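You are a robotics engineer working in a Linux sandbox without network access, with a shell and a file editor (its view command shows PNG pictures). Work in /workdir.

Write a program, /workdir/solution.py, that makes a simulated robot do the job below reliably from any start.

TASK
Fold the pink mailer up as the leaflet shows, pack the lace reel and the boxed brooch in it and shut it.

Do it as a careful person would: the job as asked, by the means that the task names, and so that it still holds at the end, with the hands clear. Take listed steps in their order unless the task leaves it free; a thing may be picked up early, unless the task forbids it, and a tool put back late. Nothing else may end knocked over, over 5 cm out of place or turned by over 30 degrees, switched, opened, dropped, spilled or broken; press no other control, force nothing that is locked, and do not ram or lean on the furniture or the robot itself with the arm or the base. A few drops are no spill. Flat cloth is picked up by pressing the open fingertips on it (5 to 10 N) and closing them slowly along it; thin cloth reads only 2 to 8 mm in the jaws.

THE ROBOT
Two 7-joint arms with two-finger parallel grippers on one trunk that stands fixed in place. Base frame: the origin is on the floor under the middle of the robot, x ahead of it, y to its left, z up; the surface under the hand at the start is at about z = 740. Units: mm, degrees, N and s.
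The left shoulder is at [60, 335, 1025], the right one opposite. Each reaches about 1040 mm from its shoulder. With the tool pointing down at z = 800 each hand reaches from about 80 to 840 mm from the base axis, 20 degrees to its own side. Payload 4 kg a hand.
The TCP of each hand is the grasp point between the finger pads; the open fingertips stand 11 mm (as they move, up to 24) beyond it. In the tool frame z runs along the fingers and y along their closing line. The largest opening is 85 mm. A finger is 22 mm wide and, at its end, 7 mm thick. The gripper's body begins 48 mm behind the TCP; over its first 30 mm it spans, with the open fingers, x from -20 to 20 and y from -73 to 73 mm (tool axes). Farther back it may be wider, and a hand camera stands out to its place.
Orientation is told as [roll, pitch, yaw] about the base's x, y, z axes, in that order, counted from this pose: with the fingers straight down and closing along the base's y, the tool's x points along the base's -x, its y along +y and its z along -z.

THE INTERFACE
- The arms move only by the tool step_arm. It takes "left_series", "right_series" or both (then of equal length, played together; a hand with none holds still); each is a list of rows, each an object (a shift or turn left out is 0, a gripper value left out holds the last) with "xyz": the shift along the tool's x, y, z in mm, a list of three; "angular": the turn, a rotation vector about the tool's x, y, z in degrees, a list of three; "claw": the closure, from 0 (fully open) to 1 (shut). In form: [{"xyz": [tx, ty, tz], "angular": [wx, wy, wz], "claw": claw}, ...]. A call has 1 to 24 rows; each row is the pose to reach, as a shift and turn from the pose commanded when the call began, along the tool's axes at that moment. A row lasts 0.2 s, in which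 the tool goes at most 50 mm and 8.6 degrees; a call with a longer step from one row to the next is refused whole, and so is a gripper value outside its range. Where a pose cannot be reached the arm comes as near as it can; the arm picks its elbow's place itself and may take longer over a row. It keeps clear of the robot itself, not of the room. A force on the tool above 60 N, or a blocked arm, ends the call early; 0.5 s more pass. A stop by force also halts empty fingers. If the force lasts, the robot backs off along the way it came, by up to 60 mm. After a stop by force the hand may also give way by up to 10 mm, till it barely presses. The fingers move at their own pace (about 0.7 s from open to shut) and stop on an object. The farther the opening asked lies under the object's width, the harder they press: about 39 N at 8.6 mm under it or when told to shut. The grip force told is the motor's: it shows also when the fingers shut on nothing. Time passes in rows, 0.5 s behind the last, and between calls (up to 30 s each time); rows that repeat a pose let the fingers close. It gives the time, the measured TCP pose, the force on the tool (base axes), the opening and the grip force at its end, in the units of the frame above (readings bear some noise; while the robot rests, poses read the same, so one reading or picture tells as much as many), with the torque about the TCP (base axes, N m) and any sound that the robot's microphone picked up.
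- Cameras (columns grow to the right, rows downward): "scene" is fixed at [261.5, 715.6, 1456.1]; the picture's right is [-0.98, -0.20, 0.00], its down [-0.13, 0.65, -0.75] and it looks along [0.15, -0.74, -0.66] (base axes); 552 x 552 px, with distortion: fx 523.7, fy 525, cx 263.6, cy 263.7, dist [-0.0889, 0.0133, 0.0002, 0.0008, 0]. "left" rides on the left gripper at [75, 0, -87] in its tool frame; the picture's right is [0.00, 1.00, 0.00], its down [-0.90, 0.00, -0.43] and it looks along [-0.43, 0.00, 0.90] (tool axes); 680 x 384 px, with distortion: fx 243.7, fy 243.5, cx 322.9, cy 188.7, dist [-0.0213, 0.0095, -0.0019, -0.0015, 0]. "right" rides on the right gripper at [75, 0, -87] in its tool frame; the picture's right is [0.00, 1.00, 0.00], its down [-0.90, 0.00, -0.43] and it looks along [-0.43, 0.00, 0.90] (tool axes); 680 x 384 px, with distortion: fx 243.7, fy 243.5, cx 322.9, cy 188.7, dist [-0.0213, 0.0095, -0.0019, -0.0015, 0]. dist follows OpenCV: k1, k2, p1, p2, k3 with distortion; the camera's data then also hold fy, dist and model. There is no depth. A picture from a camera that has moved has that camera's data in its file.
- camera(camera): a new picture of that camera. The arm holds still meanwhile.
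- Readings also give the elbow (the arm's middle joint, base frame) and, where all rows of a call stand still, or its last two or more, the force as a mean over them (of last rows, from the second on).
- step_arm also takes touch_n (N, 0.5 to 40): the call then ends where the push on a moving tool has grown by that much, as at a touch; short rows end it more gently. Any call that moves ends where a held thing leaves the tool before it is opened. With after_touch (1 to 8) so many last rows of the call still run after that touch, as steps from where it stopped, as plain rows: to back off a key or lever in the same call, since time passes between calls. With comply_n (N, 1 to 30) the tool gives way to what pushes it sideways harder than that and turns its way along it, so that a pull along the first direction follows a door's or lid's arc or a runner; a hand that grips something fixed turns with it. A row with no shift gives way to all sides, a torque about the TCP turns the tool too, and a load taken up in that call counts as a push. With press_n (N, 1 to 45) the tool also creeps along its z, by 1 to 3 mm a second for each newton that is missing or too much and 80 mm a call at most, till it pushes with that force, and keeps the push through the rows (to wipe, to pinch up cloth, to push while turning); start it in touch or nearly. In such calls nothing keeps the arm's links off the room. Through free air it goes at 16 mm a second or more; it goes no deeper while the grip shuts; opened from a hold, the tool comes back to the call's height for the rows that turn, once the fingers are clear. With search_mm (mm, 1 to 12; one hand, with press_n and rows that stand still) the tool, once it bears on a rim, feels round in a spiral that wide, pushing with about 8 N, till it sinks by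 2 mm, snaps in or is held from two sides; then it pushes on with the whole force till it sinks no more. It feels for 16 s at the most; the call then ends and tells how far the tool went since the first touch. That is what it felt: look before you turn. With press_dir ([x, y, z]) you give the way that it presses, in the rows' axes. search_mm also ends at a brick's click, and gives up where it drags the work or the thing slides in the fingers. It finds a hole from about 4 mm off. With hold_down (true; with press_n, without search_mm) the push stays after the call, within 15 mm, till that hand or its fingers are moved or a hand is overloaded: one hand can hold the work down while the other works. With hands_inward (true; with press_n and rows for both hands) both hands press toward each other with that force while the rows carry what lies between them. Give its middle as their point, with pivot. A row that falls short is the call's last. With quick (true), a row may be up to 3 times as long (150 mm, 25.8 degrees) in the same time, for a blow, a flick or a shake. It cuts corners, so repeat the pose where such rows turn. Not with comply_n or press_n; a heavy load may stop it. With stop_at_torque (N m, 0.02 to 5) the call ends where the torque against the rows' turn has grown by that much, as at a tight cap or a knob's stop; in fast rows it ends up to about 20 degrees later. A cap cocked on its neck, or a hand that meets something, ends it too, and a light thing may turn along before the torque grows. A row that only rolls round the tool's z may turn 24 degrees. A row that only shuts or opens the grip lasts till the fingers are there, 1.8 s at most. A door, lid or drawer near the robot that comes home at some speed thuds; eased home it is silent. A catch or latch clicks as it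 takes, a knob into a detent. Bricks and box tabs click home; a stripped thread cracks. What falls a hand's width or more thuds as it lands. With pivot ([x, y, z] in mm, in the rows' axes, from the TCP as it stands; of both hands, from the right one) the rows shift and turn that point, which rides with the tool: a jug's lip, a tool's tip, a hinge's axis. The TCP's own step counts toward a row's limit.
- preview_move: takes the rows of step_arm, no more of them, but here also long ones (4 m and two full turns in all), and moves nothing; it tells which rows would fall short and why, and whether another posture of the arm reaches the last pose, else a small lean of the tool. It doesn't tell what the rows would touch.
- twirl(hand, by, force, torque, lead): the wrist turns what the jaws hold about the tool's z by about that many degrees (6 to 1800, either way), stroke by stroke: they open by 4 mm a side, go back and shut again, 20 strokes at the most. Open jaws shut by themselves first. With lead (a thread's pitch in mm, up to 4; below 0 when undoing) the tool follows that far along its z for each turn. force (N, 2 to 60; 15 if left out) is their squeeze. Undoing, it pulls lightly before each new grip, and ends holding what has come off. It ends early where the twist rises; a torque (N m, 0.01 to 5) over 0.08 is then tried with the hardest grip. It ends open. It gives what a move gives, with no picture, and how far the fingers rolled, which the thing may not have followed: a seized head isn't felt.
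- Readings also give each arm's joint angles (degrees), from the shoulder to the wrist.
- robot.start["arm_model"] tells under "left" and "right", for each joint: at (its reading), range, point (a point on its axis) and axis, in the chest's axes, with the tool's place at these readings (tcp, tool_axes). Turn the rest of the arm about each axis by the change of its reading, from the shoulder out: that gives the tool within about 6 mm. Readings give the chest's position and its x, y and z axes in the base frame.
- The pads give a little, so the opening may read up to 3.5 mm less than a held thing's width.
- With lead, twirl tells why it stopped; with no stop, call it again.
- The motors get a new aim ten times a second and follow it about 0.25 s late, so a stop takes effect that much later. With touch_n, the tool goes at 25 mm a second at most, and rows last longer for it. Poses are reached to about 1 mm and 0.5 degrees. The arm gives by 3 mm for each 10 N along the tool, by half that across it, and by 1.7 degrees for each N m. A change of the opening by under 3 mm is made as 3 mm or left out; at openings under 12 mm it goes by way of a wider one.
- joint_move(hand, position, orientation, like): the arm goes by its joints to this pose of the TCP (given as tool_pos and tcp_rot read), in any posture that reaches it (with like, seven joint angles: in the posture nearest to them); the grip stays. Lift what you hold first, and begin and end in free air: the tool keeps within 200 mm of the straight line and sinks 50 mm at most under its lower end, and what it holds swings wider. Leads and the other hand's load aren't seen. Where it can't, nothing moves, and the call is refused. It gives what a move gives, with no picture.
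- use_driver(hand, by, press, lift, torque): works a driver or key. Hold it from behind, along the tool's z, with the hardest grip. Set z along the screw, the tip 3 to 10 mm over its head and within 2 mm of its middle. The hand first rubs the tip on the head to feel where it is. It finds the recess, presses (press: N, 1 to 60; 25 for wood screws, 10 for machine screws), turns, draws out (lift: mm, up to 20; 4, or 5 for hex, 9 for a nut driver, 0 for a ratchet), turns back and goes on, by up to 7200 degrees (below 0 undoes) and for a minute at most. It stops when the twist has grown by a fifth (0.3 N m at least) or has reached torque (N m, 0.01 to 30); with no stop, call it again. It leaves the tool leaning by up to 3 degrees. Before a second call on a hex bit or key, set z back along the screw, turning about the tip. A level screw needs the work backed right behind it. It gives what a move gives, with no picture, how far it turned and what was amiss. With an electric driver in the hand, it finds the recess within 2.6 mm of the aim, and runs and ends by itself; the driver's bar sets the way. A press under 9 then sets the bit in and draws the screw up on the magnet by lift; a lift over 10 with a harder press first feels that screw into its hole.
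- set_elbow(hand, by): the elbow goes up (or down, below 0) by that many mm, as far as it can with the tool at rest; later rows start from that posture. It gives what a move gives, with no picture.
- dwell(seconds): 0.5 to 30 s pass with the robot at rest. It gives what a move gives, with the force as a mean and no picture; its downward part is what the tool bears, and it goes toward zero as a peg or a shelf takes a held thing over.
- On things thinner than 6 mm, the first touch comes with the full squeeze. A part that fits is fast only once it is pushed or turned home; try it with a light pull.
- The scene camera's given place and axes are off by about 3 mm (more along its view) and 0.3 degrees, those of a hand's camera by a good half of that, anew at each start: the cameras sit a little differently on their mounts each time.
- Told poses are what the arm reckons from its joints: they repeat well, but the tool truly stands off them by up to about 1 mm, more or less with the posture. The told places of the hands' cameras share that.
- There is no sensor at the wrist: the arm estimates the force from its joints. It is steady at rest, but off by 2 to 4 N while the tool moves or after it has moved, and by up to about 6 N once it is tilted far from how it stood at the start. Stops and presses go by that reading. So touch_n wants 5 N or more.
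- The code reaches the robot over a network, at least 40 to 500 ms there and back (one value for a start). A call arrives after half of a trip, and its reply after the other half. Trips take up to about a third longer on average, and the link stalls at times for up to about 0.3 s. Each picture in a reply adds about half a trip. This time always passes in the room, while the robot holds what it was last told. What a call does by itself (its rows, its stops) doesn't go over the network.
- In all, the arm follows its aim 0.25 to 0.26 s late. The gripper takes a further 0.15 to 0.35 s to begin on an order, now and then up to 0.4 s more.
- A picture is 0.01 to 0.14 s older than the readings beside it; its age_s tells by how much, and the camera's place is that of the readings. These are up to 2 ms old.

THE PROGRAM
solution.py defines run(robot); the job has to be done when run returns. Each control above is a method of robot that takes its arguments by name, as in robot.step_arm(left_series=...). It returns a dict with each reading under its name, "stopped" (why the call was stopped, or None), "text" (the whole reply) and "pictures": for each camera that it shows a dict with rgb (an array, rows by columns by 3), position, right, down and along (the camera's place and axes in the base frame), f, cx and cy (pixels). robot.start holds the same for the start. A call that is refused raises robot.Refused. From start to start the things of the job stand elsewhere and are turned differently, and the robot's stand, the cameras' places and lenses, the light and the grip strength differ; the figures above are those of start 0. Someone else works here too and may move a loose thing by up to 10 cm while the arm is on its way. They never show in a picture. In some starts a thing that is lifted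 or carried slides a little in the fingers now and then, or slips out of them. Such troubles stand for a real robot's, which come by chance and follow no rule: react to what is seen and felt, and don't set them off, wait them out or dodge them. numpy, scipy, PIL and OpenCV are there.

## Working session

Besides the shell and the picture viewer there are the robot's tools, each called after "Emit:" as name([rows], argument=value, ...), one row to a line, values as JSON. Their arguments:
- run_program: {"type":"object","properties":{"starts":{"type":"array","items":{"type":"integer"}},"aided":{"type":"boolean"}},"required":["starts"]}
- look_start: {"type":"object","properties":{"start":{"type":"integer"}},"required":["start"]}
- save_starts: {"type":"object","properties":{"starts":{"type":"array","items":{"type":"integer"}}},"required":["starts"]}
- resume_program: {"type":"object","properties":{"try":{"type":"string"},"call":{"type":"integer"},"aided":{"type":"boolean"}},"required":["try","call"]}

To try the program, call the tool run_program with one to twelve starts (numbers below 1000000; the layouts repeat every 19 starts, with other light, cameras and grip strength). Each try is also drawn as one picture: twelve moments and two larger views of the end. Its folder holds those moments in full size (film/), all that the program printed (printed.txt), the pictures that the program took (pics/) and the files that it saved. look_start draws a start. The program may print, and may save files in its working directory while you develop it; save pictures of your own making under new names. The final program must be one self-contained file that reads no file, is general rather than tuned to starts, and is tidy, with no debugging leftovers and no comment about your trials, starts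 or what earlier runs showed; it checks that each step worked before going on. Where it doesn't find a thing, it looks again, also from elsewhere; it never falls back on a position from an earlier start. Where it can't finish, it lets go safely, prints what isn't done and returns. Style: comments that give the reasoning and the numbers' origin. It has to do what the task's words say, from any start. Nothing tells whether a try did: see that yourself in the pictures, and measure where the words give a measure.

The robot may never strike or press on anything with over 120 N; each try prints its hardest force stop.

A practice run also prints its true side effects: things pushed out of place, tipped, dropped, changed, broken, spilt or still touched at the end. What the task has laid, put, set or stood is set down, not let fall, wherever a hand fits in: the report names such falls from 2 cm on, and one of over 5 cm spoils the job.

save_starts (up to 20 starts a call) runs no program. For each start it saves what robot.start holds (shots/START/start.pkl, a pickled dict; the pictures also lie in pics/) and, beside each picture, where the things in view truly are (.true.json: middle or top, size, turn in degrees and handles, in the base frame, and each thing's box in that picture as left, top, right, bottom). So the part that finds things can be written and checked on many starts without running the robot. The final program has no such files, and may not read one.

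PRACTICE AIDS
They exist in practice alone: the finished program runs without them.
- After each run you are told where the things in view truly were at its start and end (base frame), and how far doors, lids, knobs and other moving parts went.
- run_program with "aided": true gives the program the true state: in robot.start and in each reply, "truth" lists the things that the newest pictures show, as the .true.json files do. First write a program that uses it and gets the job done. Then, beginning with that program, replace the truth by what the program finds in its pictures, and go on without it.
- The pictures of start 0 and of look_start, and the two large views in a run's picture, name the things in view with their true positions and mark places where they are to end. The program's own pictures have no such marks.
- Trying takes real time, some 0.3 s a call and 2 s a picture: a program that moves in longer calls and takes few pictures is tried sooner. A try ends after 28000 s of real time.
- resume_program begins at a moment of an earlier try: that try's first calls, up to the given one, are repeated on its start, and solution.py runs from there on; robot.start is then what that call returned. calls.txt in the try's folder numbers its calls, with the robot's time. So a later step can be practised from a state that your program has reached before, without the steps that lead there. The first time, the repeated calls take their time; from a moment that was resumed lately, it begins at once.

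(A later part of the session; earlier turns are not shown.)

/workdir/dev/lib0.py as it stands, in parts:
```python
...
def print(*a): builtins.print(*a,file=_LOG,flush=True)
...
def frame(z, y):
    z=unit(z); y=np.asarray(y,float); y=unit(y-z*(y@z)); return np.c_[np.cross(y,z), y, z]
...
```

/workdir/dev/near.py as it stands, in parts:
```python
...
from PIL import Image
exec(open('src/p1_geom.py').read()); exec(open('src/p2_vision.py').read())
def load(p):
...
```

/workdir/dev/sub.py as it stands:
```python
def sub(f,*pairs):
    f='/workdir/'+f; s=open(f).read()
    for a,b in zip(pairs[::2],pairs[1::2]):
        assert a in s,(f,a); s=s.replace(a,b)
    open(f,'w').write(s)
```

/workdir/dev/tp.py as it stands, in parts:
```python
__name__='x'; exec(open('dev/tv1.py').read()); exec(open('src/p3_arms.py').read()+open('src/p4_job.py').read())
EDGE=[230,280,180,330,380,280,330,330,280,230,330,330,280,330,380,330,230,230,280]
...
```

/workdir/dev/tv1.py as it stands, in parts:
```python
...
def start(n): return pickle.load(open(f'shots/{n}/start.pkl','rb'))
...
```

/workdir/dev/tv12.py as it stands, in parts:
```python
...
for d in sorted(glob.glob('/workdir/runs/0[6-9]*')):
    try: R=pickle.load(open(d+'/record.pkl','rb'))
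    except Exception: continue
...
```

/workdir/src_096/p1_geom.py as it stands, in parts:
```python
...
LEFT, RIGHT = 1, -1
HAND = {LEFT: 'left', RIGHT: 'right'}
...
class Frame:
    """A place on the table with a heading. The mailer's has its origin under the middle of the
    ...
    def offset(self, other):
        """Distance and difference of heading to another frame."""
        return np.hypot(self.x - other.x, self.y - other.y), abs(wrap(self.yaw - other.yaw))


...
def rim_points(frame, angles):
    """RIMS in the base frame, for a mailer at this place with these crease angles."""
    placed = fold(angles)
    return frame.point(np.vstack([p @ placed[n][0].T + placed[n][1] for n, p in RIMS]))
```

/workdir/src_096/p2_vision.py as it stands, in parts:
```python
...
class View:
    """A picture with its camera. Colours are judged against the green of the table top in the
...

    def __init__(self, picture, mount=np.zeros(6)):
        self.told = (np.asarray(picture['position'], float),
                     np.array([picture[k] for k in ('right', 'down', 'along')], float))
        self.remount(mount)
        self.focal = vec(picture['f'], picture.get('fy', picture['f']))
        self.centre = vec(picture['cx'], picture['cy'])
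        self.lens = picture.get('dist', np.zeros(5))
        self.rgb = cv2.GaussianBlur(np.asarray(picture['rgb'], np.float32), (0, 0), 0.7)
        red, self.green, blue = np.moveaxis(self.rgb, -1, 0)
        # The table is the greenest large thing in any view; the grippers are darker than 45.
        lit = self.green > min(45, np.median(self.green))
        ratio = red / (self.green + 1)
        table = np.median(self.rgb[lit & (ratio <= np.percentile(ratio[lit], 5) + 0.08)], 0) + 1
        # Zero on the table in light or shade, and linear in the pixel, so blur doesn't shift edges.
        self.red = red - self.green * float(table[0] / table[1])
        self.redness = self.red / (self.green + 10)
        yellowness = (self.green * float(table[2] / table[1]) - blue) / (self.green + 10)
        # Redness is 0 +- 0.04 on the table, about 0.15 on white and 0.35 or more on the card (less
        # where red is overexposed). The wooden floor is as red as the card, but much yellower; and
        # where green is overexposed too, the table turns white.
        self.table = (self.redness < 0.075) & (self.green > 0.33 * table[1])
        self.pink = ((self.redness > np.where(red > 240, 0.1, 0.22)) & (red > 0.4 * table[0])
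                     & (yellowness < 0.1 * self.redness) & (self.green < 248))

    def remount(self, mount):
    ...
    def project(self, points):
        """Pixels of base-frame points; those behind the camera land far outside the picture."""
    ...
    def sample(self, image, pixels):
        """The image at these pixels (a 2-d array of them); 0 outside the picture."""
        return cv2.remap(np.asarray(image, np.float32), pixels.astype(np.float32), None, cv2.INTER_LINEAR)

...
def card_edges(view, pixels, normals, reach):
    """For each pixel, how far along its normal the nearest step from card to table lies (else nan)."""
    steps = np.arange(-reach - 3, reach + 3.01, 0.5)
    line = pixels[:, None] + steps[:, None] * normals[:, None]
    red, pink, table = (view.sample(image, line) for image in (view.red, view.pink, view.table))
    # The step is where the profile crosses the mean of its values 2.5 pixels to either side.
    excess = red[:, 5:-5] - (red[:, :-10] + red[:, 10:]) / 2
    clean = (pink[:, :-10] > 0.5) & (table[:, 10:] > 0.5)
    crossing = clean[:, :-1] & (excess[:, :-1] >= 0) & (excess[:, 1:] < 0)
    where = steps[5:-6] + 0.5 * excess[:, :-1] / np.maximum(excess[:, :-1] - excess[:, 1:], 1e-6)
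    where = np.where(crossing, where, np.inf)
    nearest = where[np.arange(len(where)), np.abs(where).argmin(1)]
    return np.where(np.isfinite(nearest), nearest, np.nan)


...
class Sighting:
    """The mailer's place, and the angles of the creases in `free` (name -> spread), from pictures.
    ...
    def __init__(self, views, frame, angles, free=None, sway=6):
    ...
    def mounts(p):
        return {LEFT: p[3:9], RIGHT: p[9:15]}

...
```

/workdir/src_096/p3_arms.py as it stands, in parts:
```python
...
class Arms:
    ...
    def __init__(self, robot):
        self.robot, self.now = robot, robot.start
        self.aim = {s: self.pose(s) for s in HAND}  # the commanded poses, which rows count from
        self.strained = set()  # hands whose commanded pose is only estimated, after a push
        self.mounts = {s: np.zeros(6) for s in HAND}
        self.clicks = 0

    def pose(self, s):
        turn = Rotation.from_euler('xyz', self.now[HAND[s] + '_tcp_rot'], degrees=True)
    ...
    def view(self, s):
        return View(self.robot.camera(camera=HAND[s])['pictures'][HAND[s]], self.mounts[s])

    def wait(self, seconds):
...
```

View /workdir/v/inbox.png

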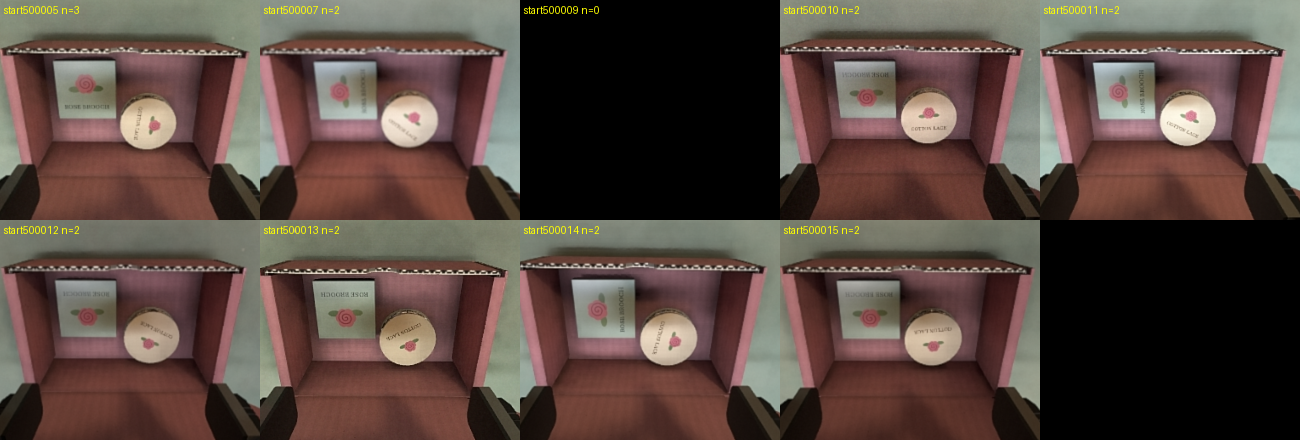

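```bash
cd /workdir && ls -d runs/*/record.pkl | sed 's/runs\///; s/\/record.pkl//' | tail -50 | tr '\n' ' '; echo; ls shots | tr '\n' ' '; nproc; python - <<'E'
import numpy as np
from PIL import Image
a=np.array(Image.open('runs/097_start500009/pics/062_left.png').convert('RGB'))
print(a[230,255:290:2].tolist())
print(a[230,365:400:2].tolist())
print(a[100,235:290:2].tolist())
print(a[150,400:440:2].tolist())
a=np.array(Image.open('runs/097_start500009/pics/019_left.png').convert('RGB'))
print(a[240,375:400:2].tolist())
print(a[170,200:260:3].tolist())
E
python -c "
from PIL import Image
fs=['000_left','008_left','012_left','016_left']
ims=[Image.open(f'runs/097_start500009/pics/{f}.png') for f in fs]
W,H=ims[0].size
o=Image.new('RGB',(2*W,2*H))
for k,i in enumerate(ims): o.paste(i,((k%2)*W,(k//2)*H))
o.save('v/f97.png')
"; cat dev/L dev/S dev/sub.py
```

```text
063_start35 064_start35 065_start17 065_start20 065_start24 065_start31 066_start21 066_start6 066_start7 066_start8 067_start21 068_start21 069_start10 069_start13 069_start2 069_start7 070_start10 070_start15 070_start16 070_start7 072_start16 074_start42 075_start42 076_start42 077_start42 078_start42 080_start51 080_start59 081_start48 081_start53 081_start57 081_start58 081_start62 081_start66 081_start68 081_start69 082_start69 083_start69 085_start57 086_start57 087_start57 088_start57 089_start11 089_start16 089_start17 089_start4 089_start7 089_start9 092_start88 095_start88 
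0 1 10 11 12 13 14 15 16 17 18 2 3 4 5 6 7 8 9 2
[[247, 255, 255], [250, 255, 255], [250, 255, 255], [248, 254, 254], [250, 255, 255], [248, 255, 255], [243, 255, 255], [252, 255, 255], [255, 255, 255], [255, 255, 255], [255, 255, 255], [255, 255, 255], [254, 255, 254], [255, 255, 255], [255, 255, 255], [255, 255, 255], [255, 255, 255], [255, 255, 255]]
[[255, 255, 255], [254, 255, 254], [255, 255, 255], [249, 254, 255], [222, 249, 245], [224, 255, 251], [227, 255, 253], [228, 255, 254], [226, 254, 251], [227, 254, 252], [227, 254, 251], [230, 255, 251], [235, 255, 254], [237, 255, 255], [238, 255, 255], [239, 255, 255], [240, 255, 255], [240, 254, 255]]
[[254, 255, 255], [254, 254, 254], [254, 254, 255], [255, 255, 255], [255, 255, 255], [255, 255, 255], [254, 254, 254], [254, 254, 255], [255, 255, 255], [254, 255, 255], [254, 255, 255], [254, 254, 254], [255, 255, 255], [254, 254, 254], [255, 255, 254], [254, 255, 255], [253, 255, 255], [249, 254, 255], [244, 255, 254], [239, 255, 255], [242, 255, 255], [75, 61, 52], [200, 133, 127], [224, 131, 132], [217, 125, 127], [218, 124, 125], [230, 131, 132], [227, 129, 130]]
[[188, 127, 135], [189, 127, 135], [187, 127, 134], [186, 126, 133], [193, 130, 139], [198, 135, 143], [197, 134, 142], [194, 132, 140], [197, 135, 143], [204, 140, 148], [207, 149, 153], [166, 141, 136], [234, 245, 237], [240, 255, 253], [239, 255, 252], [240, 255, 254], [242, 255, 254], [246, 255, 255], [248, 255, 255], [248, 254, 254]]
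[[255, 244, 255], [255, 247, 255], [255, 245, 255], [255, 247, 255], [255, 249, 255], [255, 250, 255], [255, 250, 255], [251, 250, 254], [215, 237, 231], [214, 243, 235], [225, 253, 244], [229, 255, 246], [230, 255, 247]]
[[255, 255, 255], [255, 254, 255], [255, 255, 255], [255, 255, 255], [254, 254, 254], [255, 255, 255], [255, 255, 255], [255, 255, 255], [255, 255, 255], [255, 255, 255], [164, 168, 171], [223, 253, 252], [239, 255, 255], [244, 254, 254], [253, 255, 255], [254, 254, 255], [255, 255, 255], [254, 255, 254], [255, 255, 255], [254, 254, 255]]
#!/bin/bash
# L [run prefix] [first line]
d=$(ls -d /workdir/runs/${1}* | tail -1); echo $d; sed '/^  File/d;/^    [~^]/d' $d/log.txt | grep -v "^== " | cut -c1-190 | tail -n +${2:-1}
#!/usr/bin/env python3
import sys,glob,re
for d in sorted(glob.glob('/workdir/runs/%s*'%sys.argv[1])):
    try: L=open(d+'/log.txt').read().splitlines()
    except Exception: continue
    print('#',d.split('/')[-1]); errs=[]; out=[]
    for i,l in enumerate(L):
        l=l.rstrip()
        m=re.match(r' +sight \[(.*?)\].* n(\d+)',l)
        if m: errs.append('%s/%s'%(','.join('%.0f'%float(x) for x in m.group(1).split()),m.group(2))); continue
        F=[max(abs(int(v)) for v in f) for f in re.findall(r'F(-?\d+),(-?\d+),(-?\d+)',l)]
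        if l.startswith('== shut_lid') : out+=[x.split('seen')[0] for x in L[i+1:i+3] if 'true' in x]
        if l.startswith('== hold_back_wall'): out.append('grip '+' '.join(re.findall(r'z[\d.]+ G\d+',''.join(L[i:i+4]))))
        if re.search(r'^!!|STOP (?!.*held thing)|TEXT|ELBOW|Error|Failed|ALL DONE|tuck_in:.* l=|line \d+',l) or (F and max(F)>36) or ('take_posture' in l and int(l.split()[0])>6): out.append(l[:190])
    print('  sights',' '.join(errs)); print('\n'.join('  '+o for o in out))
def sub(f,*pairs):
    f='/workdir/'+f; s=open(f).read()
    for a,b in zip(pairs[::2],pairs[1::2]):
        assert a in s,(f,a); s=s.replace(a,b)
    open(f,'w').write(s)
```

View /workdir/v/f97.png

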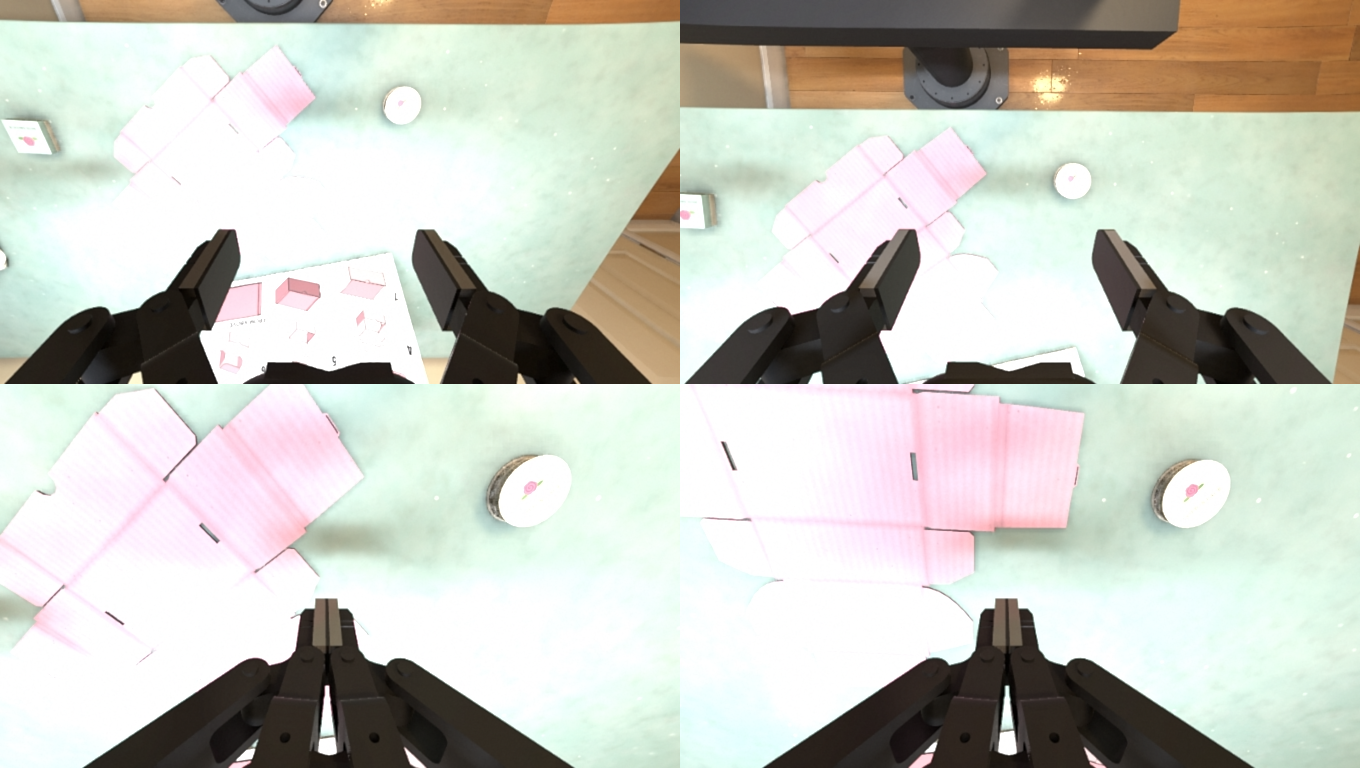

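```bash
cd /workdir && cat > dev/tv16.py <<'E'
import sys,glob,json,pickle,time
from PIL import Image
SRC=sys.argv[1]; target=float(sys.argv[2])
exec(''.join(open(f).read() for f in sorted(glob.glob('/workdir/%s/p*.py'%SRC))))
np.set_printoptions(suppress=True,precision=1,linewidth=220)
def gains(d):
    out={}
    for cam in ('left','right'):
        A=np.array([np.array(Image.open(f).convert('RGB'))[::6,::6] for f in glob.glob(d+'/pics/*_%s.png'%cam)]).astype(float)
        ks=np.arange(0.3,4,0.02); out[cam]=1.0 if not target else ks[np.argmin([abs(np.minimum(A*k,255).mean()-target) for k in ks])]
    return out
def load(d):
    K=gains(d); rng=np.random.default_rng(0)
    R=pickle.load(open(d+'/record.pkl','rb')); files=sorted(f for f in glob.glob(d+'/pics/*.png') if not f.split('/')[-1].startswith('000'))
    out=[];k=0;cur=None
    for r in R:
        if r[0]=='sight': cur=dict(frame=Frame(*r[1]),angles=r[2],sides=list(r[3][0]),free=r[3][1] if len(r[3])>1 else None,mounts=r[5],views=[],orig=[]); out.append(cur); continue
        f=files[k]; k+=1; assert r[1] in f
        if cur and len(cur['views'])<len(cur['sides']):
            pic=json.load(open(f[:-4]+'.json')); a=np.array(Image.open(f).convert('RGB')); m=cur['mounts'][LEFT if r[1]=='left' else RIGHT]
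            pic['rgb']=a; cur['orig'].append(View(pic,m))
            g=K[r[1]]; pic['rgb']=np.clip(a*g+(rng.normal(0,2.5,a.shape) if g<0.9 else 0),0,255).astype(np.uint8)
            cur['views'].append(View(pic,m)); cur['truth']=r[2]
    return out
if __name__=='__main__':
  for d in [glob.glob('/workdir/runs/'+p)[0] for p in sys.argv[3:]]:
    txt=''
    for c in load(d):
        ref=Sighting(c['orig'],c['frame'],c['angles'],c['free']); s=Sighting(c['views'],c['frame'],c['angles'],c['free'])
        da=max([abs(s.angles[k]-ref.angles[k]) for k in (c['free'] or {})]+[0])
        txt+=' %.1f,%.0f/%d(%d)'%(s.frame.offset(ref.frame)[0],da,s.support,ref.support)
    print(d[-11:],txt,flush=True)
E
python - <<'E'
exec(open('dev/sub.py').read())
sub('src/p2_vision.py',
"""        # Redness is 0 +- 0.04 on the table, about 0.15 on white and 0.35 or more on the card (less
        # where red is overexposed). The wooden floor is as red as the card, but much yellower; and
        # where green is overexposed too, the table turns white.
        self.table = (self.redness < 0.075) & (self.green > 0.33 * table[1])
        self.pink = ((self.redness > np.where(red > 240, 0.1, 0.22)) & (red > 0.4 * table[0])
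                     & (yellowness < 0.1 * self.redness) & (self.green < 248))
""",
"""        # Redness is 0 +- 0.04 on the table, about 0.15 on white and 0.35 or more on the card. The
        # wooden floor is as red as the card, but much yellower. In overexposure the card's red is the
        # first to reach its top, and the table's green; once both colours have, it may be either.
        glare = self.green > 248
        self.white = glare & (red > 248)
        self.table = np.where(glare, ~self.white, (self.redness < 0.075) & (self.green > 0.33 * table[1]))
        self.pink = ((self.redness > np.where(red > 240, 0.1, 0.22)) & (red > 0.4 * table[0])
                     & (yellowness < 0.1 * self.redness) & ~glare)
""",
"""    red, pink, table = (view.sample(image, line) for image in (view.red, view.pink, view.table))
""",
"""    red, card, table = (view.sample(image, line)
                        for image in (view.red, view.pink | view.white, view.table | view.white))
""",
"""    clean = (pink[:, :-10] > 0.5) & (table[:, 10:] > 0.5)
""",
"""    clean = (card[:, :-10] > 0.5) & (table[:, 10:] > 0.5) & (red[:, :-10] > red[:, 10:] + 6)
""")
E
R="089_start11 089_start16 089_start17 089_start4 089_start7 089_start9"
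(python dev/tv16.py src_096 183 $R > /tmp/a.txt &  python dev/tv16.py src 183 $R > /tmp/b.txt; wait); cat /tmp/a.txt; echo; cat /tmp/b.txt
```

```text
089_start11  308.7,141/1(361) 84.7,84/21(205) 195.0,38/10(124) 118.1,76/33(182) 176.6,9/14(111) 119.5,75/31(158) 2.9,9/136(188) 1.3,0/82(97) 2.8,0/42(98) 2.5,7/126(186) 1.6,1/112(306)
089_start16  230.7,22/1(378) 241.2,80/7(191) 193.4,26/23(143) 118.3,44/11(199) 179.7,32/10(131) 128.7,101/34(165) 0.1,1/182(204) 1.0,0/97(116) 0.2,0/82(102) 2.1,0/132(220) 1.6,2/96(359)
089_start17  2.1,113/101(386) 219.9,85/5(148) 246.7,19/5(139) 117.9,61/22(216) 180.1,21/0(123) 130.0,1/43(157) 2.4,16/72(189) 7.9,0/37(103) 4.4,0/38(100) 11.6,0/29(93) 2.1,0/112(199) 1.7,3/45(380)
/089_start4  316.3,117/1(333) 228.7,80/25(190) 207.6,23/7(129) 119.8,53/29(195) 175.5,17/5(120) 128.2,45/81(159) 3.3,15/70(182) 2.6,0/42(105) 7.4,0/31(91) 2.9,9/77(189) 1.1,2/51(332)
/089_start7  355.4,67/0(389) 220.5,81/4(139) 191.8,39/11(134) 196.0,9/9(204) 174.9,12/3(105) 126.4,52/49(144) 3.0,16/128(181) 1.3,0/82(96) 2.5,0/43(95) 2.8,8/113(187) 1.7,2/122(340)
/089_start9  312.4,73/0(341) 81.4,85/12(130) 193.7,17/18(123) 111.7,105/22(180) 194.4,37/2(106) 130.7,1/48(154) 2.8,14/120(173) 2.0,0/82(99) 14.5,0/31(82) 2.7,5/94(186) 1.9,2/132(299)

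089_start11  16.9,21/22(361) 23.1,51/14(205) 3.0,3/69(124) 2.8,3/94(182) 1.3,2/83(111) 2.1,3/87(158) 3.2,14/130(188) 1.3,0/82(97) 2.8,0/41(98) 2.4,7/131(186) 1.6,1/118(306)
089_start16  1.5,11/149(378) 26.5,92/15(197) 1.2,2/101(143) 43.9,38/60(199) 7.1,6/59(131) 5.0,1/90(165) 0.1,2/186(204) 1.0,0/96(116) 0.2,0/90(102) 2.2,0/133(220) 1.6,2/106(359)
089_start17  2.1,6/146(386) 10.2,20/50(148) 12.4,34/17(139) 56.3,45/51(216) 9.7,4/27(123) 39.5,3/13(157) 2.5,9/69(189) 7.9,0/37(103) 5.8,0/39(100) 11.8,0/29(93) 2.1,0/113(199) 1.9,3/54(380)
/089_start4  1.1,73/53(333) 4.6,60/55(191) 3.0,2/48(129) 28.7,31/41(195) 9.3,11/35(120) 29.4,33/31(159) 3.4,25/61(182) 2.6,0/42(105) 10.4,0/33(91) 2.9,9/77(189) 1.8,2/58(332)
/089_start7  1.6,43/38(389) 8.3,66/92(139) 1.5,3/79(134) 1.8,2/93(204) 1.0,3/49(105) 14.8,30/26(144) 3.0,23/128(181) 1.3,0/82(96) 2.6,0/44(95) 2.8,8/113(187) 1.8,2/120(340)
/089_start9  16.4,8/25(341) 13.4,14/10(130) 41.9,34/29(123) 1.4,2/100(180) 5.0,5/34(106) 0.8,4/54(154) 2.8,23/115(173) 2.0,0/81(99) 4.9,0/30(82) 2.7,1/93(186) 2.0,2/141(299)
```

```bash
cd /workdir && cat > dev/tv17.py <<'E'
import sys
args=sys.argv[1:]; sys.argv=['x','src',args[0]]
exec(open('/workdir/dev/tv16.py').read().split("if __name__")[0])
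tiles=[]
for a in args[1:]:
    r,i=a.split(':'); d=glob.glob('/workdir/runs/'+r)[0]; print(gains(d)); c=load(d)[int(i)]
    s=Sighting(c['views'],c['frame'],c['angles'],c['free']); v=c['views'][0]
    im=v.rgb.astype(np.uint8).copy(); cl=np.zeros_like(im); cl[v.table]=(0,160,0); cl[v.pink]=(255,0,150); cl[v.white]=(255,255,255)
    for p in v.project(rim_points(s.frame,s.angles))[::2]: cv2.circle(cl,tuple(int(x) for x in p),1,(0,0,255),-1)
    tiles.append(np.hstack([im,cl]))
Image.fromarray(np.vstack(tiles)).save('/workdir/v/t.png')
E
python dev/tv17.py 183 089_start11:1 089_start16:3 089_start17:5
```

```text
{'left': np.float64(2.0200000000000014), 'right': np.float64(2.0200000000000014)}
{'left': np.float64(1.7200000000000013), 'right': np.float64(1.9200000000000015)}
{'left': np.float64(2.3000000000000016), 'right': np.float64(1.8600000000000014)}
```

View /workdir/v/t.png

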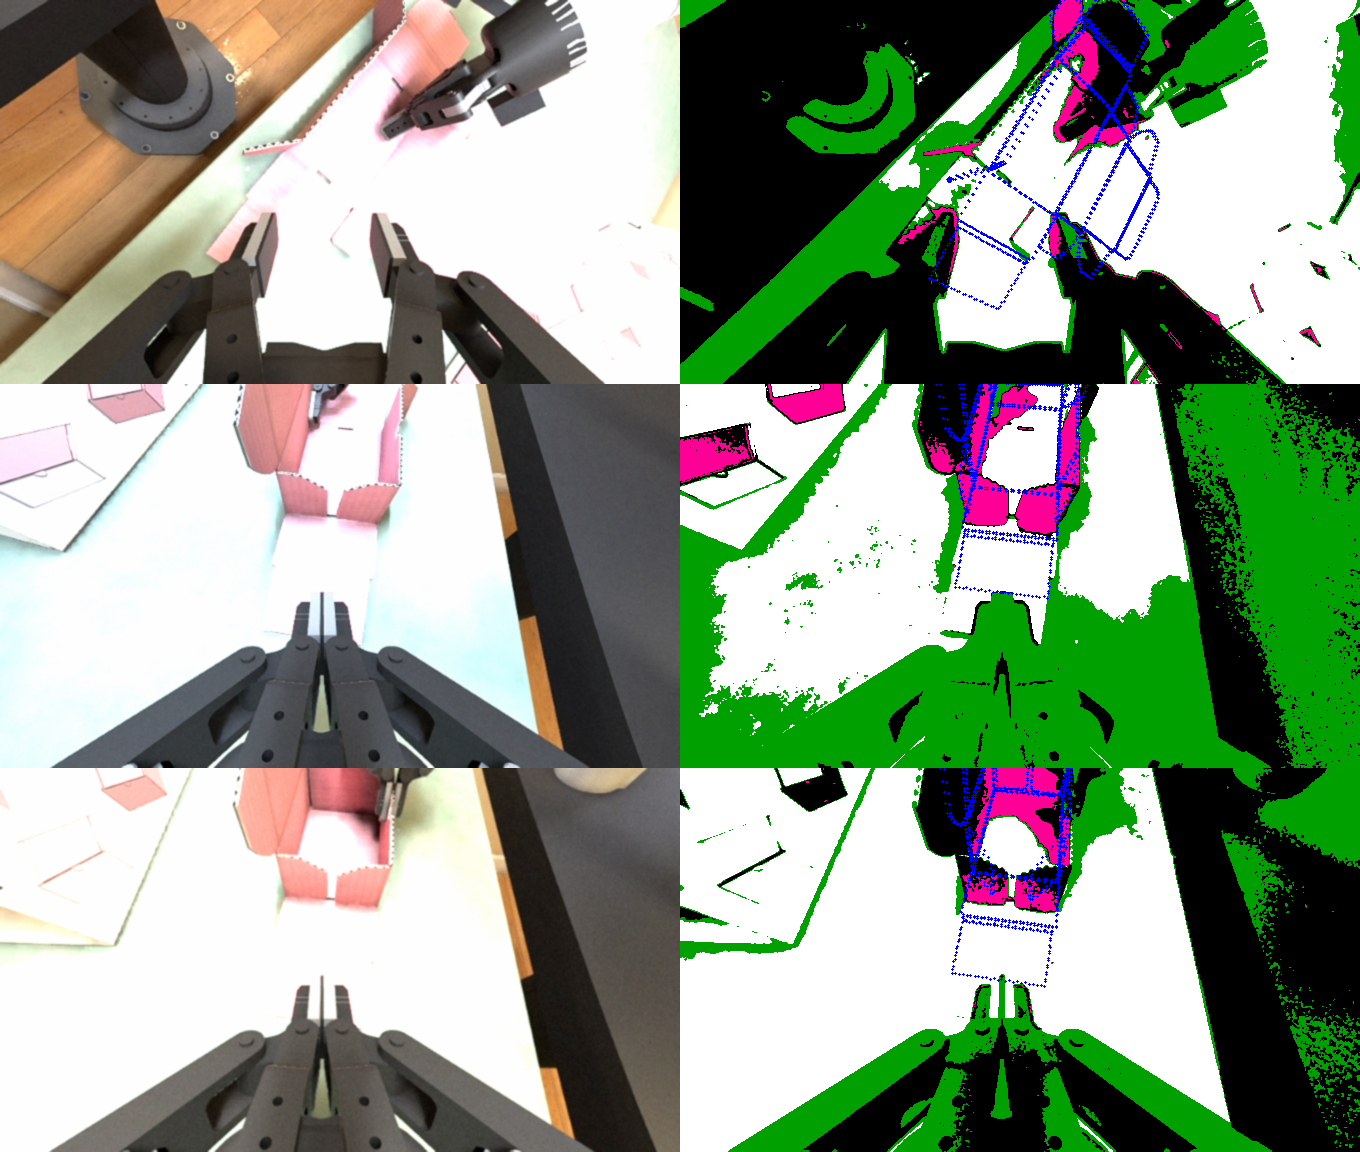

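```bash
cd /workdir && cat > dev/tv18.py <<'E'
import sys
sys.argv=['x','src','0']
exec(open('/workdir/dev/tv16.py').read().split("if __name__")[0])
np.set_printoptions(precision=2)
def ref(f):
    rgb=cv2.GaussianBlur(np.array(Image.open(f).convert('RGB'),np.float32),(0,0),0.7); r,g,b=np.moveaxis(rgb,-1,0)
    lit=(g>min(45,np.median(g))); ratio=r/(g+1); t=np.median(rgb[lit&(ratio<=np.percentile(ratio[lit],5)+0.08)],0)+1
    return t[0]/t[1],t[2]/t[1],t[1],((g>248)&(r>248)).mean()
for d in ['097_start500009','095_start88','089_start11','089_start17']:
  for cam in ('left','right'):
    print(d,cam,' '.join('%.2f,%.2f,%d,%.1f'%ref(f) for f in sorted(glob.glob('/workdir/runs/%s/pics/*_%s.png'%(d,cam)))[:11]))
for d in sorted(glob.glob('/workdir/runs/089*')+glob.glob('/workdir/runs/081*')):
    txt=''
    for c in load(d):
        s=Sighting(c['orig'],c['frame'],c['angles'],c['free']); txt+=' %.0f/%.0f'%s.frame.offset(c['frame'])
    print(d[-11:],txt,flush=True)
E
python dev/tv18.py
```

```text
097_start500009 left 0.91,0.92,243,0.3 0.91,0.92,243,0.1 0.92,0.94,255,0.3 0.91,0.93,246,0.2 1.00,1.00,255,0.5 0.91,0.93,226,0.3 0.94,1.00,255,0.3 1.00,1.00,255,0.4 0.99,1.00,255,0.3
097_start500009 right 0.89,0.97,152,0.0 0.89,0.96,151,0.0 0.89,0.97,159,0.0 0.89,0.97,161,0.0 0.88,0.99,180,0.0 0.89,0.97,162,0.0 0.90,0.97,156,0.0
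095_start88 left 0.98,0.91,255,0.2 0.92,0.89,250,0.2 0.92,0.89,248,0.2 0.93,0.89,235,0.1 0.92,0.92,225,0.0 0.93,0.91,236,0.2 0.92,0.92,235,0.2 0.95,0.88,235,0.1 0.93,0.90,236,0.1 0.93,0.91,235,0.0 0.93,0.90,244,0.1
095_start88 right 0.95,0.93,156,0.0 0.96,0.89,129,0.0 0.95,0.93,150,0.0 0.95,0.89,130,0.0 0.94,0.91,132,0.0 0.94,0.90,134,0.0 0.94,0.90,133,0.0 0.93,0.92,132,0.0 0.93,0.91,132,0.0 0.94,0.90,124,0.0 0.94,0.89,134,0.0
089_start11 left 0.98,0.88,133,0.0 0.98,0.88,141,0.0 0.96,0.88,140,0.0 0.96,0.89,144,0.0 0.93,0.92,161,0.0 0.96,0.89,148,0.0 0.93,0.92,156,0.0 0.93,0.92,155,0.0 0.93,0.92,144,0.0 0.93,0.92,159,0.0 0.96,0.90,161,0.0
089_start11 right 0.92,0.92,148,0.0 0.93,0.91,135,0.0 0.91,0.92,144,0.0 0.91,0.93,142,0.0 0.90,0.95,167,0.0 0.91,0.92,161,0.0 0.92,0.91,138,0.0 0.91,0.95,156,0.0 0.91,0.95,167,0.0 0.91,0.95,169,0.0 0.91,0.94,162,0.0
089_start17 left 0.93,0.85,122,0.0 0.93,0.84,120,0.0 0.94,0.85,123,0.0 0.93,0.86,128,0.0 0.91,0.90,146,0.0 0.92,0.87,125,0.0 0.92,0.87,120,0.0 0.92,0.89,138,0.0 0.92,0.89,151,0.0 0.92,0.89,156,0.0 0.92,0.89,146,0.0
089_start17 right 0.93,0.87,127,0.0 0.93,0.87,128,0.0 0.93,0.87,143,0.0 0.93,0.88,140,0.0 0.94,0.90,157,0.0 0.94,0.87,126,0.0 0.94,0.89,171,0.0 0.94,0.89,160,0.0 0.94,0.89,150,0.0 0.94,0.89,152,0.0 0.94,0.89,156,0.0
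081_start48  2/0 3/0 5/1 2/0 2/0 2/1 1/0 1/1 1/0 1/0 4/1
081_start53  2/0 3/1 2/1 3/0 3/1 2/1 1/0 2/1 2/0 0/0 1/1
081_start57  4/0 2/0 4/1 4/1 3/1 3/1 2/0 1/0 0/0 0/0 15/1
081_start58  2/0 3/0 1/0 1/0 5/0 3/0 2/0 0/0 0/0 0/0 16/1
081_start62  3/0 3/1 3/1 2/0 5/0 2/1 3/1 1/1 1/1 0/0 17/1
081_start66  2/0 1/0 3/1 2/0 3/1 3/0 2/0 1/0 1/0 0/0 19/1
081_start68  3/0 2/0 4/1 3/0 3/1 4/1 3/0 1/1 1/0 0/0 3/0
081_start69  2/0 2/0 5/1 2/0 2/1 2/0 2/0 1/0 0/1 0/0 16/1
089_start11  2/0 2/1 4/1 2/0 4/0 1/1 2/0 1/1 0/0 0/0 1/0
089_start16  2/0 3/0 4/1 2/0 5/1 4/1 1/0 1/0 0/0 0/0 1/0
089_start17  2/0 1/0 5/1 3/0 5/1 2/1 2/0 0/0 0/0 0/0 0/0 1/0
/089_start4  4/0 2/0 4/0 4/0 1/1 1/0 2/0 1/0 0/0 0/0 2/2
/089_start7  4/0 2/0 2/0 3/0 3/0 2/0 1/0 1/0 1/0 0/0 1/0
/089_start9  2/0 1/0 6/0 4/0 2/1 3/0 2/0 0/0 1/1 0/0 2/0
```

```bash
cd /workdir && python - <<'E'
exec(open('dev/sub.py').read())
sub('src/p2_vision.py',
"""    def __init__(self, picture, mount=np.zeros(6)):
""","""    def __init__(self, picture, mount=np.zeros(6), earlier=None):
""",
"""        # The table is the greenest large thing in any view; the grippers are darker than 45.
        lit = self.green > min(45, np.median(self.green))
        ratio = red / (self.green + 1)
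        table = np.median(self.rgb[lit & (ratio <= np.percentile(ratio[lit], 5) + 0.08)], 0) + 1
""",
"""        # In overexposure the card's red is the first to reach its top, and the table's green. Where
        # both colours have, it may be either; and the table's tint is then better known from before.
        glare = self.green > 248
        self.white = glare & (red > 248)
        self.washed_out = self.white.mean() > 0.1
        # The table is the greenest large thing in any view; the grippers are darker than 45.
        lit = (self.green > min(45, np.median(self.green))) & ~glare
        ratio = red / (self.green + 1)
        table = np.median(self.rgb[lit & (ratio <= np.percentile(ratio[lit], 5) + 0.08)], 0) + 1
        self.tint = table = earlier.tint if earlier and self.washed_out else table
""",
"""        # Redness is 0 +- 0.04 on the table, about 0.15 on white and 0.35 or more on the card. The
        # wooden floor is as red as the card, but much yellower. In overexposure the card's red is the
        # first to reach its top, and the table's green; once both colours have, it may be either.
        glare = self.green > 248
        self.white = glare & (red > 248)
""",
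"""        # Redness is 0 +- 0.04 on the table, about 0.15 on white and 0.35 or more on the card (less
        # where red is overexposed). The wooden floor is as red as the card, but much yellower.
""")
sub('src/p3_arms.py',
"""        self.clicks = 0

""","""        self.views = {s: View(robot.start['pictures'][HAND[s]]) for s in HAND}  # the latest ones
        self.clicks = 0

""",
"""        return View(self.robot.camera(camera=HAND[s])['pictures'][HAND[s]], self.mounts[s])
""","""        picture = self.robot.camera(camera=HAND[s])['pictures'][HAND[s]]
        self.views[s] = View(picture, self.mounts[s], self.views[s])
        return self.views[s]
""")
s=open('dev/tv16.py').read()
s=s.replace("for f in glob.glob(d+'/pics/*_%s.png'%cam)]","for f in sorted(glob.glob(d+'/pics/*_%s.png'%cam))[:6]]")
s=s.replace("""    out=[];k=0;cur=None
""","""    out=[];k=0;cur=None; last={}
    def mk(f,cam,m,g):
        pic=json.load(open(f[:-4]+'.json')); a=np.array(Image.open(f).convert('RGB'))
        pic['rgb']=np.clip(a*g+(rng.normal(0,2.5,a.shape) if g<0.9 else 0),0,255).astype(np.uint8)
        if SRC!='src': return View(pic,m)
        last[cam,g]=View(pic,m,last.get((cam,g))); return last[cam,g]
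    for cam in K: mk(d+'/pics/000_%s.png'%cam,cam,np.zeros(6),K[cam])
""")
a=s.index("        if cur and len(cur['views'])"); b=s.index("    return out\nif __name__")
s=s[:a]+"""        if cur and len(cur['views'])<len(cur['sides']):
            m=cur['mounts'][LEFT if r[1]=='left' else RIGHT]
            cur['orig'].append(mk(f,r[1],m,1.0)); cur['views'].append(mk(f,r[1],m,K[r[1]])); cur['truth']=r[2]
        elif K[r[1]]!=1: mk(f,r[1],np.zeros(6),K[r[1]])
"""+s[b:]
s=s.replace("print(d[-11:],txt","print(d[-7:],'%.1f %.1f'%tuple(gains(d).values()),txt")
open('dev/tv16.py','w').write(s)
E
R="089_start11 089_start16 089_start17 089_start4 089_start7 089_start9"
(python dev/tv16.py src 191 $R > /tmp/a.txt &  python dev/tv16.py src 200 $R > /tmp/b.txt; wait); cat /tmp/a.txt; echo; cat /tmp/b.txt
```

```text
start11 1.8 2.4  3.7,5/35(361) 1.9,15/75(205) 42.9,31/34(124) 1.5,2/113(182) 6.4,6/55(111) 1.8,3/79(158) 0.3,1/193(188) 1.1,0/83(97) 0.4,0/96(98) 0.2,1/186(186) 0.5,1/214(306)
start16 1.6 2.6  1.2,5/165(379) 45.0,71/5(198) 1.8,1/90(142) 1.6,2/161(199) 36.0,6/32(131) 4.4,2/66(165) 0.2,2/178(204) 1.0,0/97(116) 0.5,0/95(102) 0.1,0/182(220) 1.0,1/191(371)
start17 3.1 1.9  2.2,6/127(386) 3.1,82/80(148) 0.8,3/54(139) 2.7,2/95(216) 6.5,4/59(123) 40.0,39/26(157) 0.4,12/154(189) 0.5,0/88(103) 0.4,0/92(100) 30.3,0/40(93) 0.0,1/164(199) 1.1,3/189(380)
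_start4 2.1 1.8  22.4,11/8(333) 1.8,83/49(191) 1.3,4/49(129) 3.3,3/53(195) 2.4,7/48(120) 1.8,23/69(159) 0.2,2/179(182) 1.6,0/88(105) 1.2,0/98(91) 0.4,1/179(189) 0.5,2/189(332)
_start7 1.7 1.9  1.6,4/109(391) 1.9,4/135(139) 2.7,8/58(134) 2.3,1/71(204) 0.8,2/89(105) 1.3,1/91(144) 0.3,1/179(181) 1.5,0/80(96) 1.1,0/98(95) 0.4,1/183(187) 1.2,5/200(340)
_start9 3.0 1.6  1.1,5/62(341) 5.4,16/22(130) 0.6,3/70(123) 3.8,3/91(180) 7.3,5/36(106) 54.7,5/8(154) 6.2,37/78(173) 0.6,0/96(99) 39.8,0/21(82) 1.4,1/121(183) 1.4,6/187(299)

start11 2.1 3.0  2.2,31/22(361) 1.1,50/55(205) 0.6,2/86(124) 1.8,3/91(182) 1.7,4/47(111) 1.7,3/74(158) 0.2,2/184(188) 1.4,0/79(97) 0.2,0/89(98) 0.2,1/180(186) 0.4,1/193(306)
start16 1.8 3.1  1.2,7/85(379) 26.6,82/20(198) 4.7,11/45(142) 1.7,1/97(199) 51.7,6/6(131) 31.1,7/23(165) 1.1,18/151(204) 2.4,0/75(116) 0.2,0/88(102) 0.4,0/157(220) 2.0,2/165(371)
start17 3.9 2.1  1.2,5/39(386) 13.6,70/49(148) 0.6,4/53(139) 1.9,1/86(216) 23.6,6/26(123) 35.1,3/13(157) 1.2,24/137(189) 0.3,0/88(103) 0.3,0/90(100) 4.8,0/58(93) 1.2,0/146(199) 1.6,3/146(380)
_start4 2.6 2.2  14.3,18/13(333) 1.8,58/41(191) 1.8,14/64(129) 5.2,12/70(195) 3.1,1/36(120) 2.1,24/67(159) 3.8,29/167(182) 1.8,0/89(105) 1.2,0/87(91) 0.8,1/176(189) 0.3,2/170(332)
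_start7 1.9 2.3  2.0,4/83(391) 2.4,2/61(139) 1.0,2/48(134) 2.1,1/78(204) 1.0,3/54(105) 1.0,1/83(144) 0.4,1/177(181) 2.8,0/84(96) 1.1,0/93(95) 0.5,1/175(187) 1.2,2/191(340)
_start9 3.6 1.8  46.7,25/32(341) 19.2,31/13(130) 0.7,1/58(123) 2.3,2/83(180) 29.3,7/5(106) 27.9,8/19(154) 1.6,26/120(173) 1.1,0/93(99) 5.6,0/31(82) 1.5,1/108(183) 1.5,6/161(299)
```

```bash
cd /workdir && python - <<'E'
s=open('dev/tv16.py').read()
a=s.index("        A=np.array("); b=s.index("    return out\ndef load")
s=s[:a]+"""        rgb=cv2.GaussianBlur(np.array(Image.open(d+'/pics/000_%s.png'%cam).convert('RGB'),np.float32),(0,0),0.7); r,g,b=np.moveaxis(rgb,-1,0)
        lit=g>45; ratio=r/(g+1); out[cam]=target/np.median(g[lit&(ratio<=np.percentile(ratio[lit],5)+0.08)]) if target else 1.0
"""+s[b:]
s=s.replace("s=Sighting(c['views'],c['frame'],c['angles'],c['free'])","s=Sighting(c['views'],c['frame'],c['angles'],c['free'],SWAY if all(v.washed_out for v in c['views']) else 6)")
s=s.replace("SRC=sys.argv[1];","import os; SWAY=float(os.environ.get('SWAY',6)); SRC=sys.argv[1];")
open('dev/tv16.py','w').write(s)
E
R="089_start11 089_start16 089_start17 089_start4 089_start7 089_start9"
(python dev/tv16.py src 250 $R > /tmp/a.txt &  SWAY=1.5 python dev/tv16.py src 250 $R > /tmp/b.txt; wait); cat /tmp/a.txt; echo; cat /tmp/b.txt; (python dev/tv16.py src 70 $R > /tmp/a.txt &  SWAY=1.5 python dev/tv16.py src 280 $R > /tmp/b.txt; wait); echo dark; cat /tmp/a.txt; echo; cat /tmp/b.txt
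```

```text
start11 1.9 1.7  2.2,5/97(361) 1.5,4/137(205) 43.7,32/32(124) 1.5,2/100(182) 0.9,1/103(111) 1.0,1/122(158) 0.2,1/186(188) 1.3,0/90(97) 0.7,0/93(98) 0.2,0/178(186) 1.5,7/285(306)
start16 1.7 1.6  1.5,10/189(379) 1.5,2/95(198) 1.4,2/83(142) 1.4,2/140(199) 1.3,0/48(131) 1.9,1/68(165) 0.2,0/184(204) 0.1,0/90(116) 0.2,0/91(102) 0.3,0/190(220) 0.8,2/213(371)
start17 2.1 2.0  1.5,2/135(386) 1.8,4/120(148) 0.9,3/50(139) 3.2,3/87(216) 0.7,2/91(123) 2.3,1/82(157) 0.2,1/189(189) 0.4,0/87(103) 0.2,0/93(100) 2.0,0/96(93) 0.1,1/182(199) 0.8,3/223(380)
_start4 1.3 1.4  0.6,2/207(333) 1.1,2/145(191) 4.6,1/90(129) 2.1,2/152(195) 0.2,1/94(120) 1.2,1/133(159) 0.1,1/189(182) 0.0,0/103(105) 0.0,0/92(91) 0.1,1/187(189) 0.3,1/290(332)
_start7 1.6 1.7  1.3,2/155(391) 1.7,4/136(139) 3.5,7/73(134) 2.2,2/148(204) 0.7,2/82(105) 1.1,1/96(144) 0.2,1/184(181) 0.5,0/86(96) 1.1,0/99(95) 0.2,1/183(187) 1.3,2/239(340)
_start9 1.7 1.7  1.7,4/72(341) 4.8,7/87(130) 0.7,1/62(123) 3.7,3/86(180) 1.0,3/74(106) 3.8,1/78(154) 0.1,3/156(173) 0.8,0/91(99) 0.3,0/82(82) 0.2,0/166(183) 1.1,6/219(299)

start11 1.9 1.7  1.8,5/95(361) 1.6,4/140(205) 1.9,3/77(124) 2.8,1/92(182) 0.1,2/97(111) 0.9,1/124(158) 0.2,1/186(188) 1.1,0/91(97) 0.3,0/91(98) 0.1,0/177(186) 1.5,4/272(306)
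start16 1.7 1.6  1.4,10/192(379) 1.2,2/98(198) 2.0,3/80(142) 1.6,1/115(199) 4.0,2/32(131) 0.5,1/77(165) 0.1,0/183(204) 0.3,0/89(116) 0.4,0/92(102) 0.2,0/184(220) 0.8,2/217(371)
start17 2.1 2.0  1.5,2/130(386) 1.6,4/118(148) 2.6,5/51(139) 1.6,2/71(216) 0.3,2/94(123) 1.4,1/82(157) 0.2,1/187(189) 0.2,0/85(103) 0.5,0/87(100) 0.5,0/90(93) 0.1,1/184(199) 0.8,3/225(380)
_start4 1.3 1.4  0.6,2/207(333) 1.1,2/145(191) 4.1,2/94(129) 1.7,2/157(195) 0.2,1/94(120) 1.2,1/133(159) 0.1,1/189(182) 0.1,0/102(105) 0.0,0/92(91) 0.1,1/187(189) 0.3,1/290(332)
_start7 1.6 1.7  1.3,2/149(391) 1.6,4/135(139) 1.3,7/98(134) 1.7,1/143(204) 0.5,2/79(105) 0.7,1/94(144) 0.3,1/186(181) 0.6,0/85(96) 0.8,0/98(95) 0.2,1/181(187) 1.3,2/242(340)
_start9 1.7 1.7  1.7,4/73(341) 2.1,6/87(130) 1.1,1/46(123) 1.8,2/69(180) 0.9,3/75(106) 0.7,0/73(154) 0.1,3/168(173) 1.6,0/93(99) 0.5,0/79(82) 0.2,0/167(183) 1.0,6/231(299)
dark
start11 0.5 0.5  0.1,1/369(361) 0.2,0/196(205) 0.4,0/113(124) 0.3,0/182(182) 0.1,0/111(111) 0.3,0/149(158) 0.2,1/148(188) 0.3,0/82(97) 0.1,0/78(98) 0.2,0/143(186) 0.4,0/254(306)
start16 0.5 0.5  0.1,0/370(379) 0.2,0/195(198) 0.3,0/134(142) 0.1,0/206(199) 0.2,0/124(131) 0.2,0/160(165) 0.4,1/171(204) 0.2,0/98(116) 0.2,0/86(102) 0.1,1/186(220) 0.2,0/330(371)
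start17 0.6 0.6  0.0,0/391(386) 0.1,0/150(148) 0.3,2/135(139) 0.1,0/222(216) 0.3,1/116(123) 0.2,0/152(157) 0.3,1/164(189) 0.2,0/89(103) 0.1,0/94(100) 0.2,0/80(93) 0.2,1/164(199) 0.2,1/293(380)
_start4 0.4 0.4  0.0,1/326(333) 0.1,0/188(191) 0.5,3/130(129) 0.1,0/187(195) 0.5,0/114(120) 0.7,1/157(159) 0.3,1/126(182) 0.6,0/77(105) 0.3,0/68(91) 0.5,1/136(189) 0.3,3/265(332)
_start7 0.5 0.5  0.0,0/389(391) 0.1,0/143(139) 0.2,1/127(134) 0.1,0/198(204) 0.6,1/101(105) 0.0,0/138(144) 1.0,3/125(181) 0.4,0/87(96) 0.3,0/67(95) 0.2,1/139(187) 0.1,3/255(340)
_start9 0.5 0.5  0.0,0/329(341) 0.1,5/123(130) 0.3,1/129(123) 0.2,0/172(180) 1.5,2/103(106) 0.2,0/145(154) 0.3,3/124(173) 0.2,0/86(99) 0.3,0/65(82) 0.3,0/128(183) 0.3,0/260(299)

start11 2.1 1.9  1.1,3/65(361) 1.5,4/110(205) 1.4,3/79(124) 2.5,2/84(182) 1.1,3/90(111) 0.9,1/100(158) 0.2,1/179(188) 1.2,0/88(97) 0.3,0/92(98) 0.1,1/174(186) 0.5,1/193(306)
start16 1.9 1.8  1.3,3/133(379) 1.0,3/92(198) 2.3,3/56(142) 3.0,2/103(199) 4.2,2/30(131) 3.7,3/84(165) 0.1,3/187(204) 0.2,0/83(116) 0.1,0/89(102) 0.1,0/177(220) 1.2,2/218(371)
start17 2.3 2.2  1.8,3/84(386) 1.0,5/102(148) 3.4,4/45(139) 1.9,2/84(216) 0.7,3/48(123) 0.7,1/73(157) 0.1,1/176(189) 0.3,0/92(103) 0.3,0/86(100) 0.7,0/89(93) 0.1,1/182(199) 1.1,3/229(380)
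_start4 1.5 1.6  0.9,4/127(333) 1.5,3/97(191) 3.2,2/49(129) 1.4,1/95(195) 2.0,2/83(120) 2.1,1/123(159) 0.3,2/183(182) 0.1,0/87(105) 0.2,0/102(91) 0.2,1/197(189) 0.4,2/283(332)
_start7 1.8 1.9  0.9,3/93(391) 1.5,4/83(139) 1.9,4/46(134) 1.9,1/72(204) 0.6,2/60(105) 1.9,1/87(144) 0.1,1/180(181) 1.0,0/87(96) 0.7,0/95(95) 0.4,1/186(187) 1.1,2/189(340)
_start9 1.9 2.0  1.2,3/67(341) 2.1,8/57(130) 0.8,2/57(123) 1.8,1/79(180) 0.7,3/51(106) 0.9,0/74(154) 0.2,3/155(173) 2.3,0/93(99) 2.2,0/75(82) 0.2,0/166(183) 0.9,6/216(299)
```

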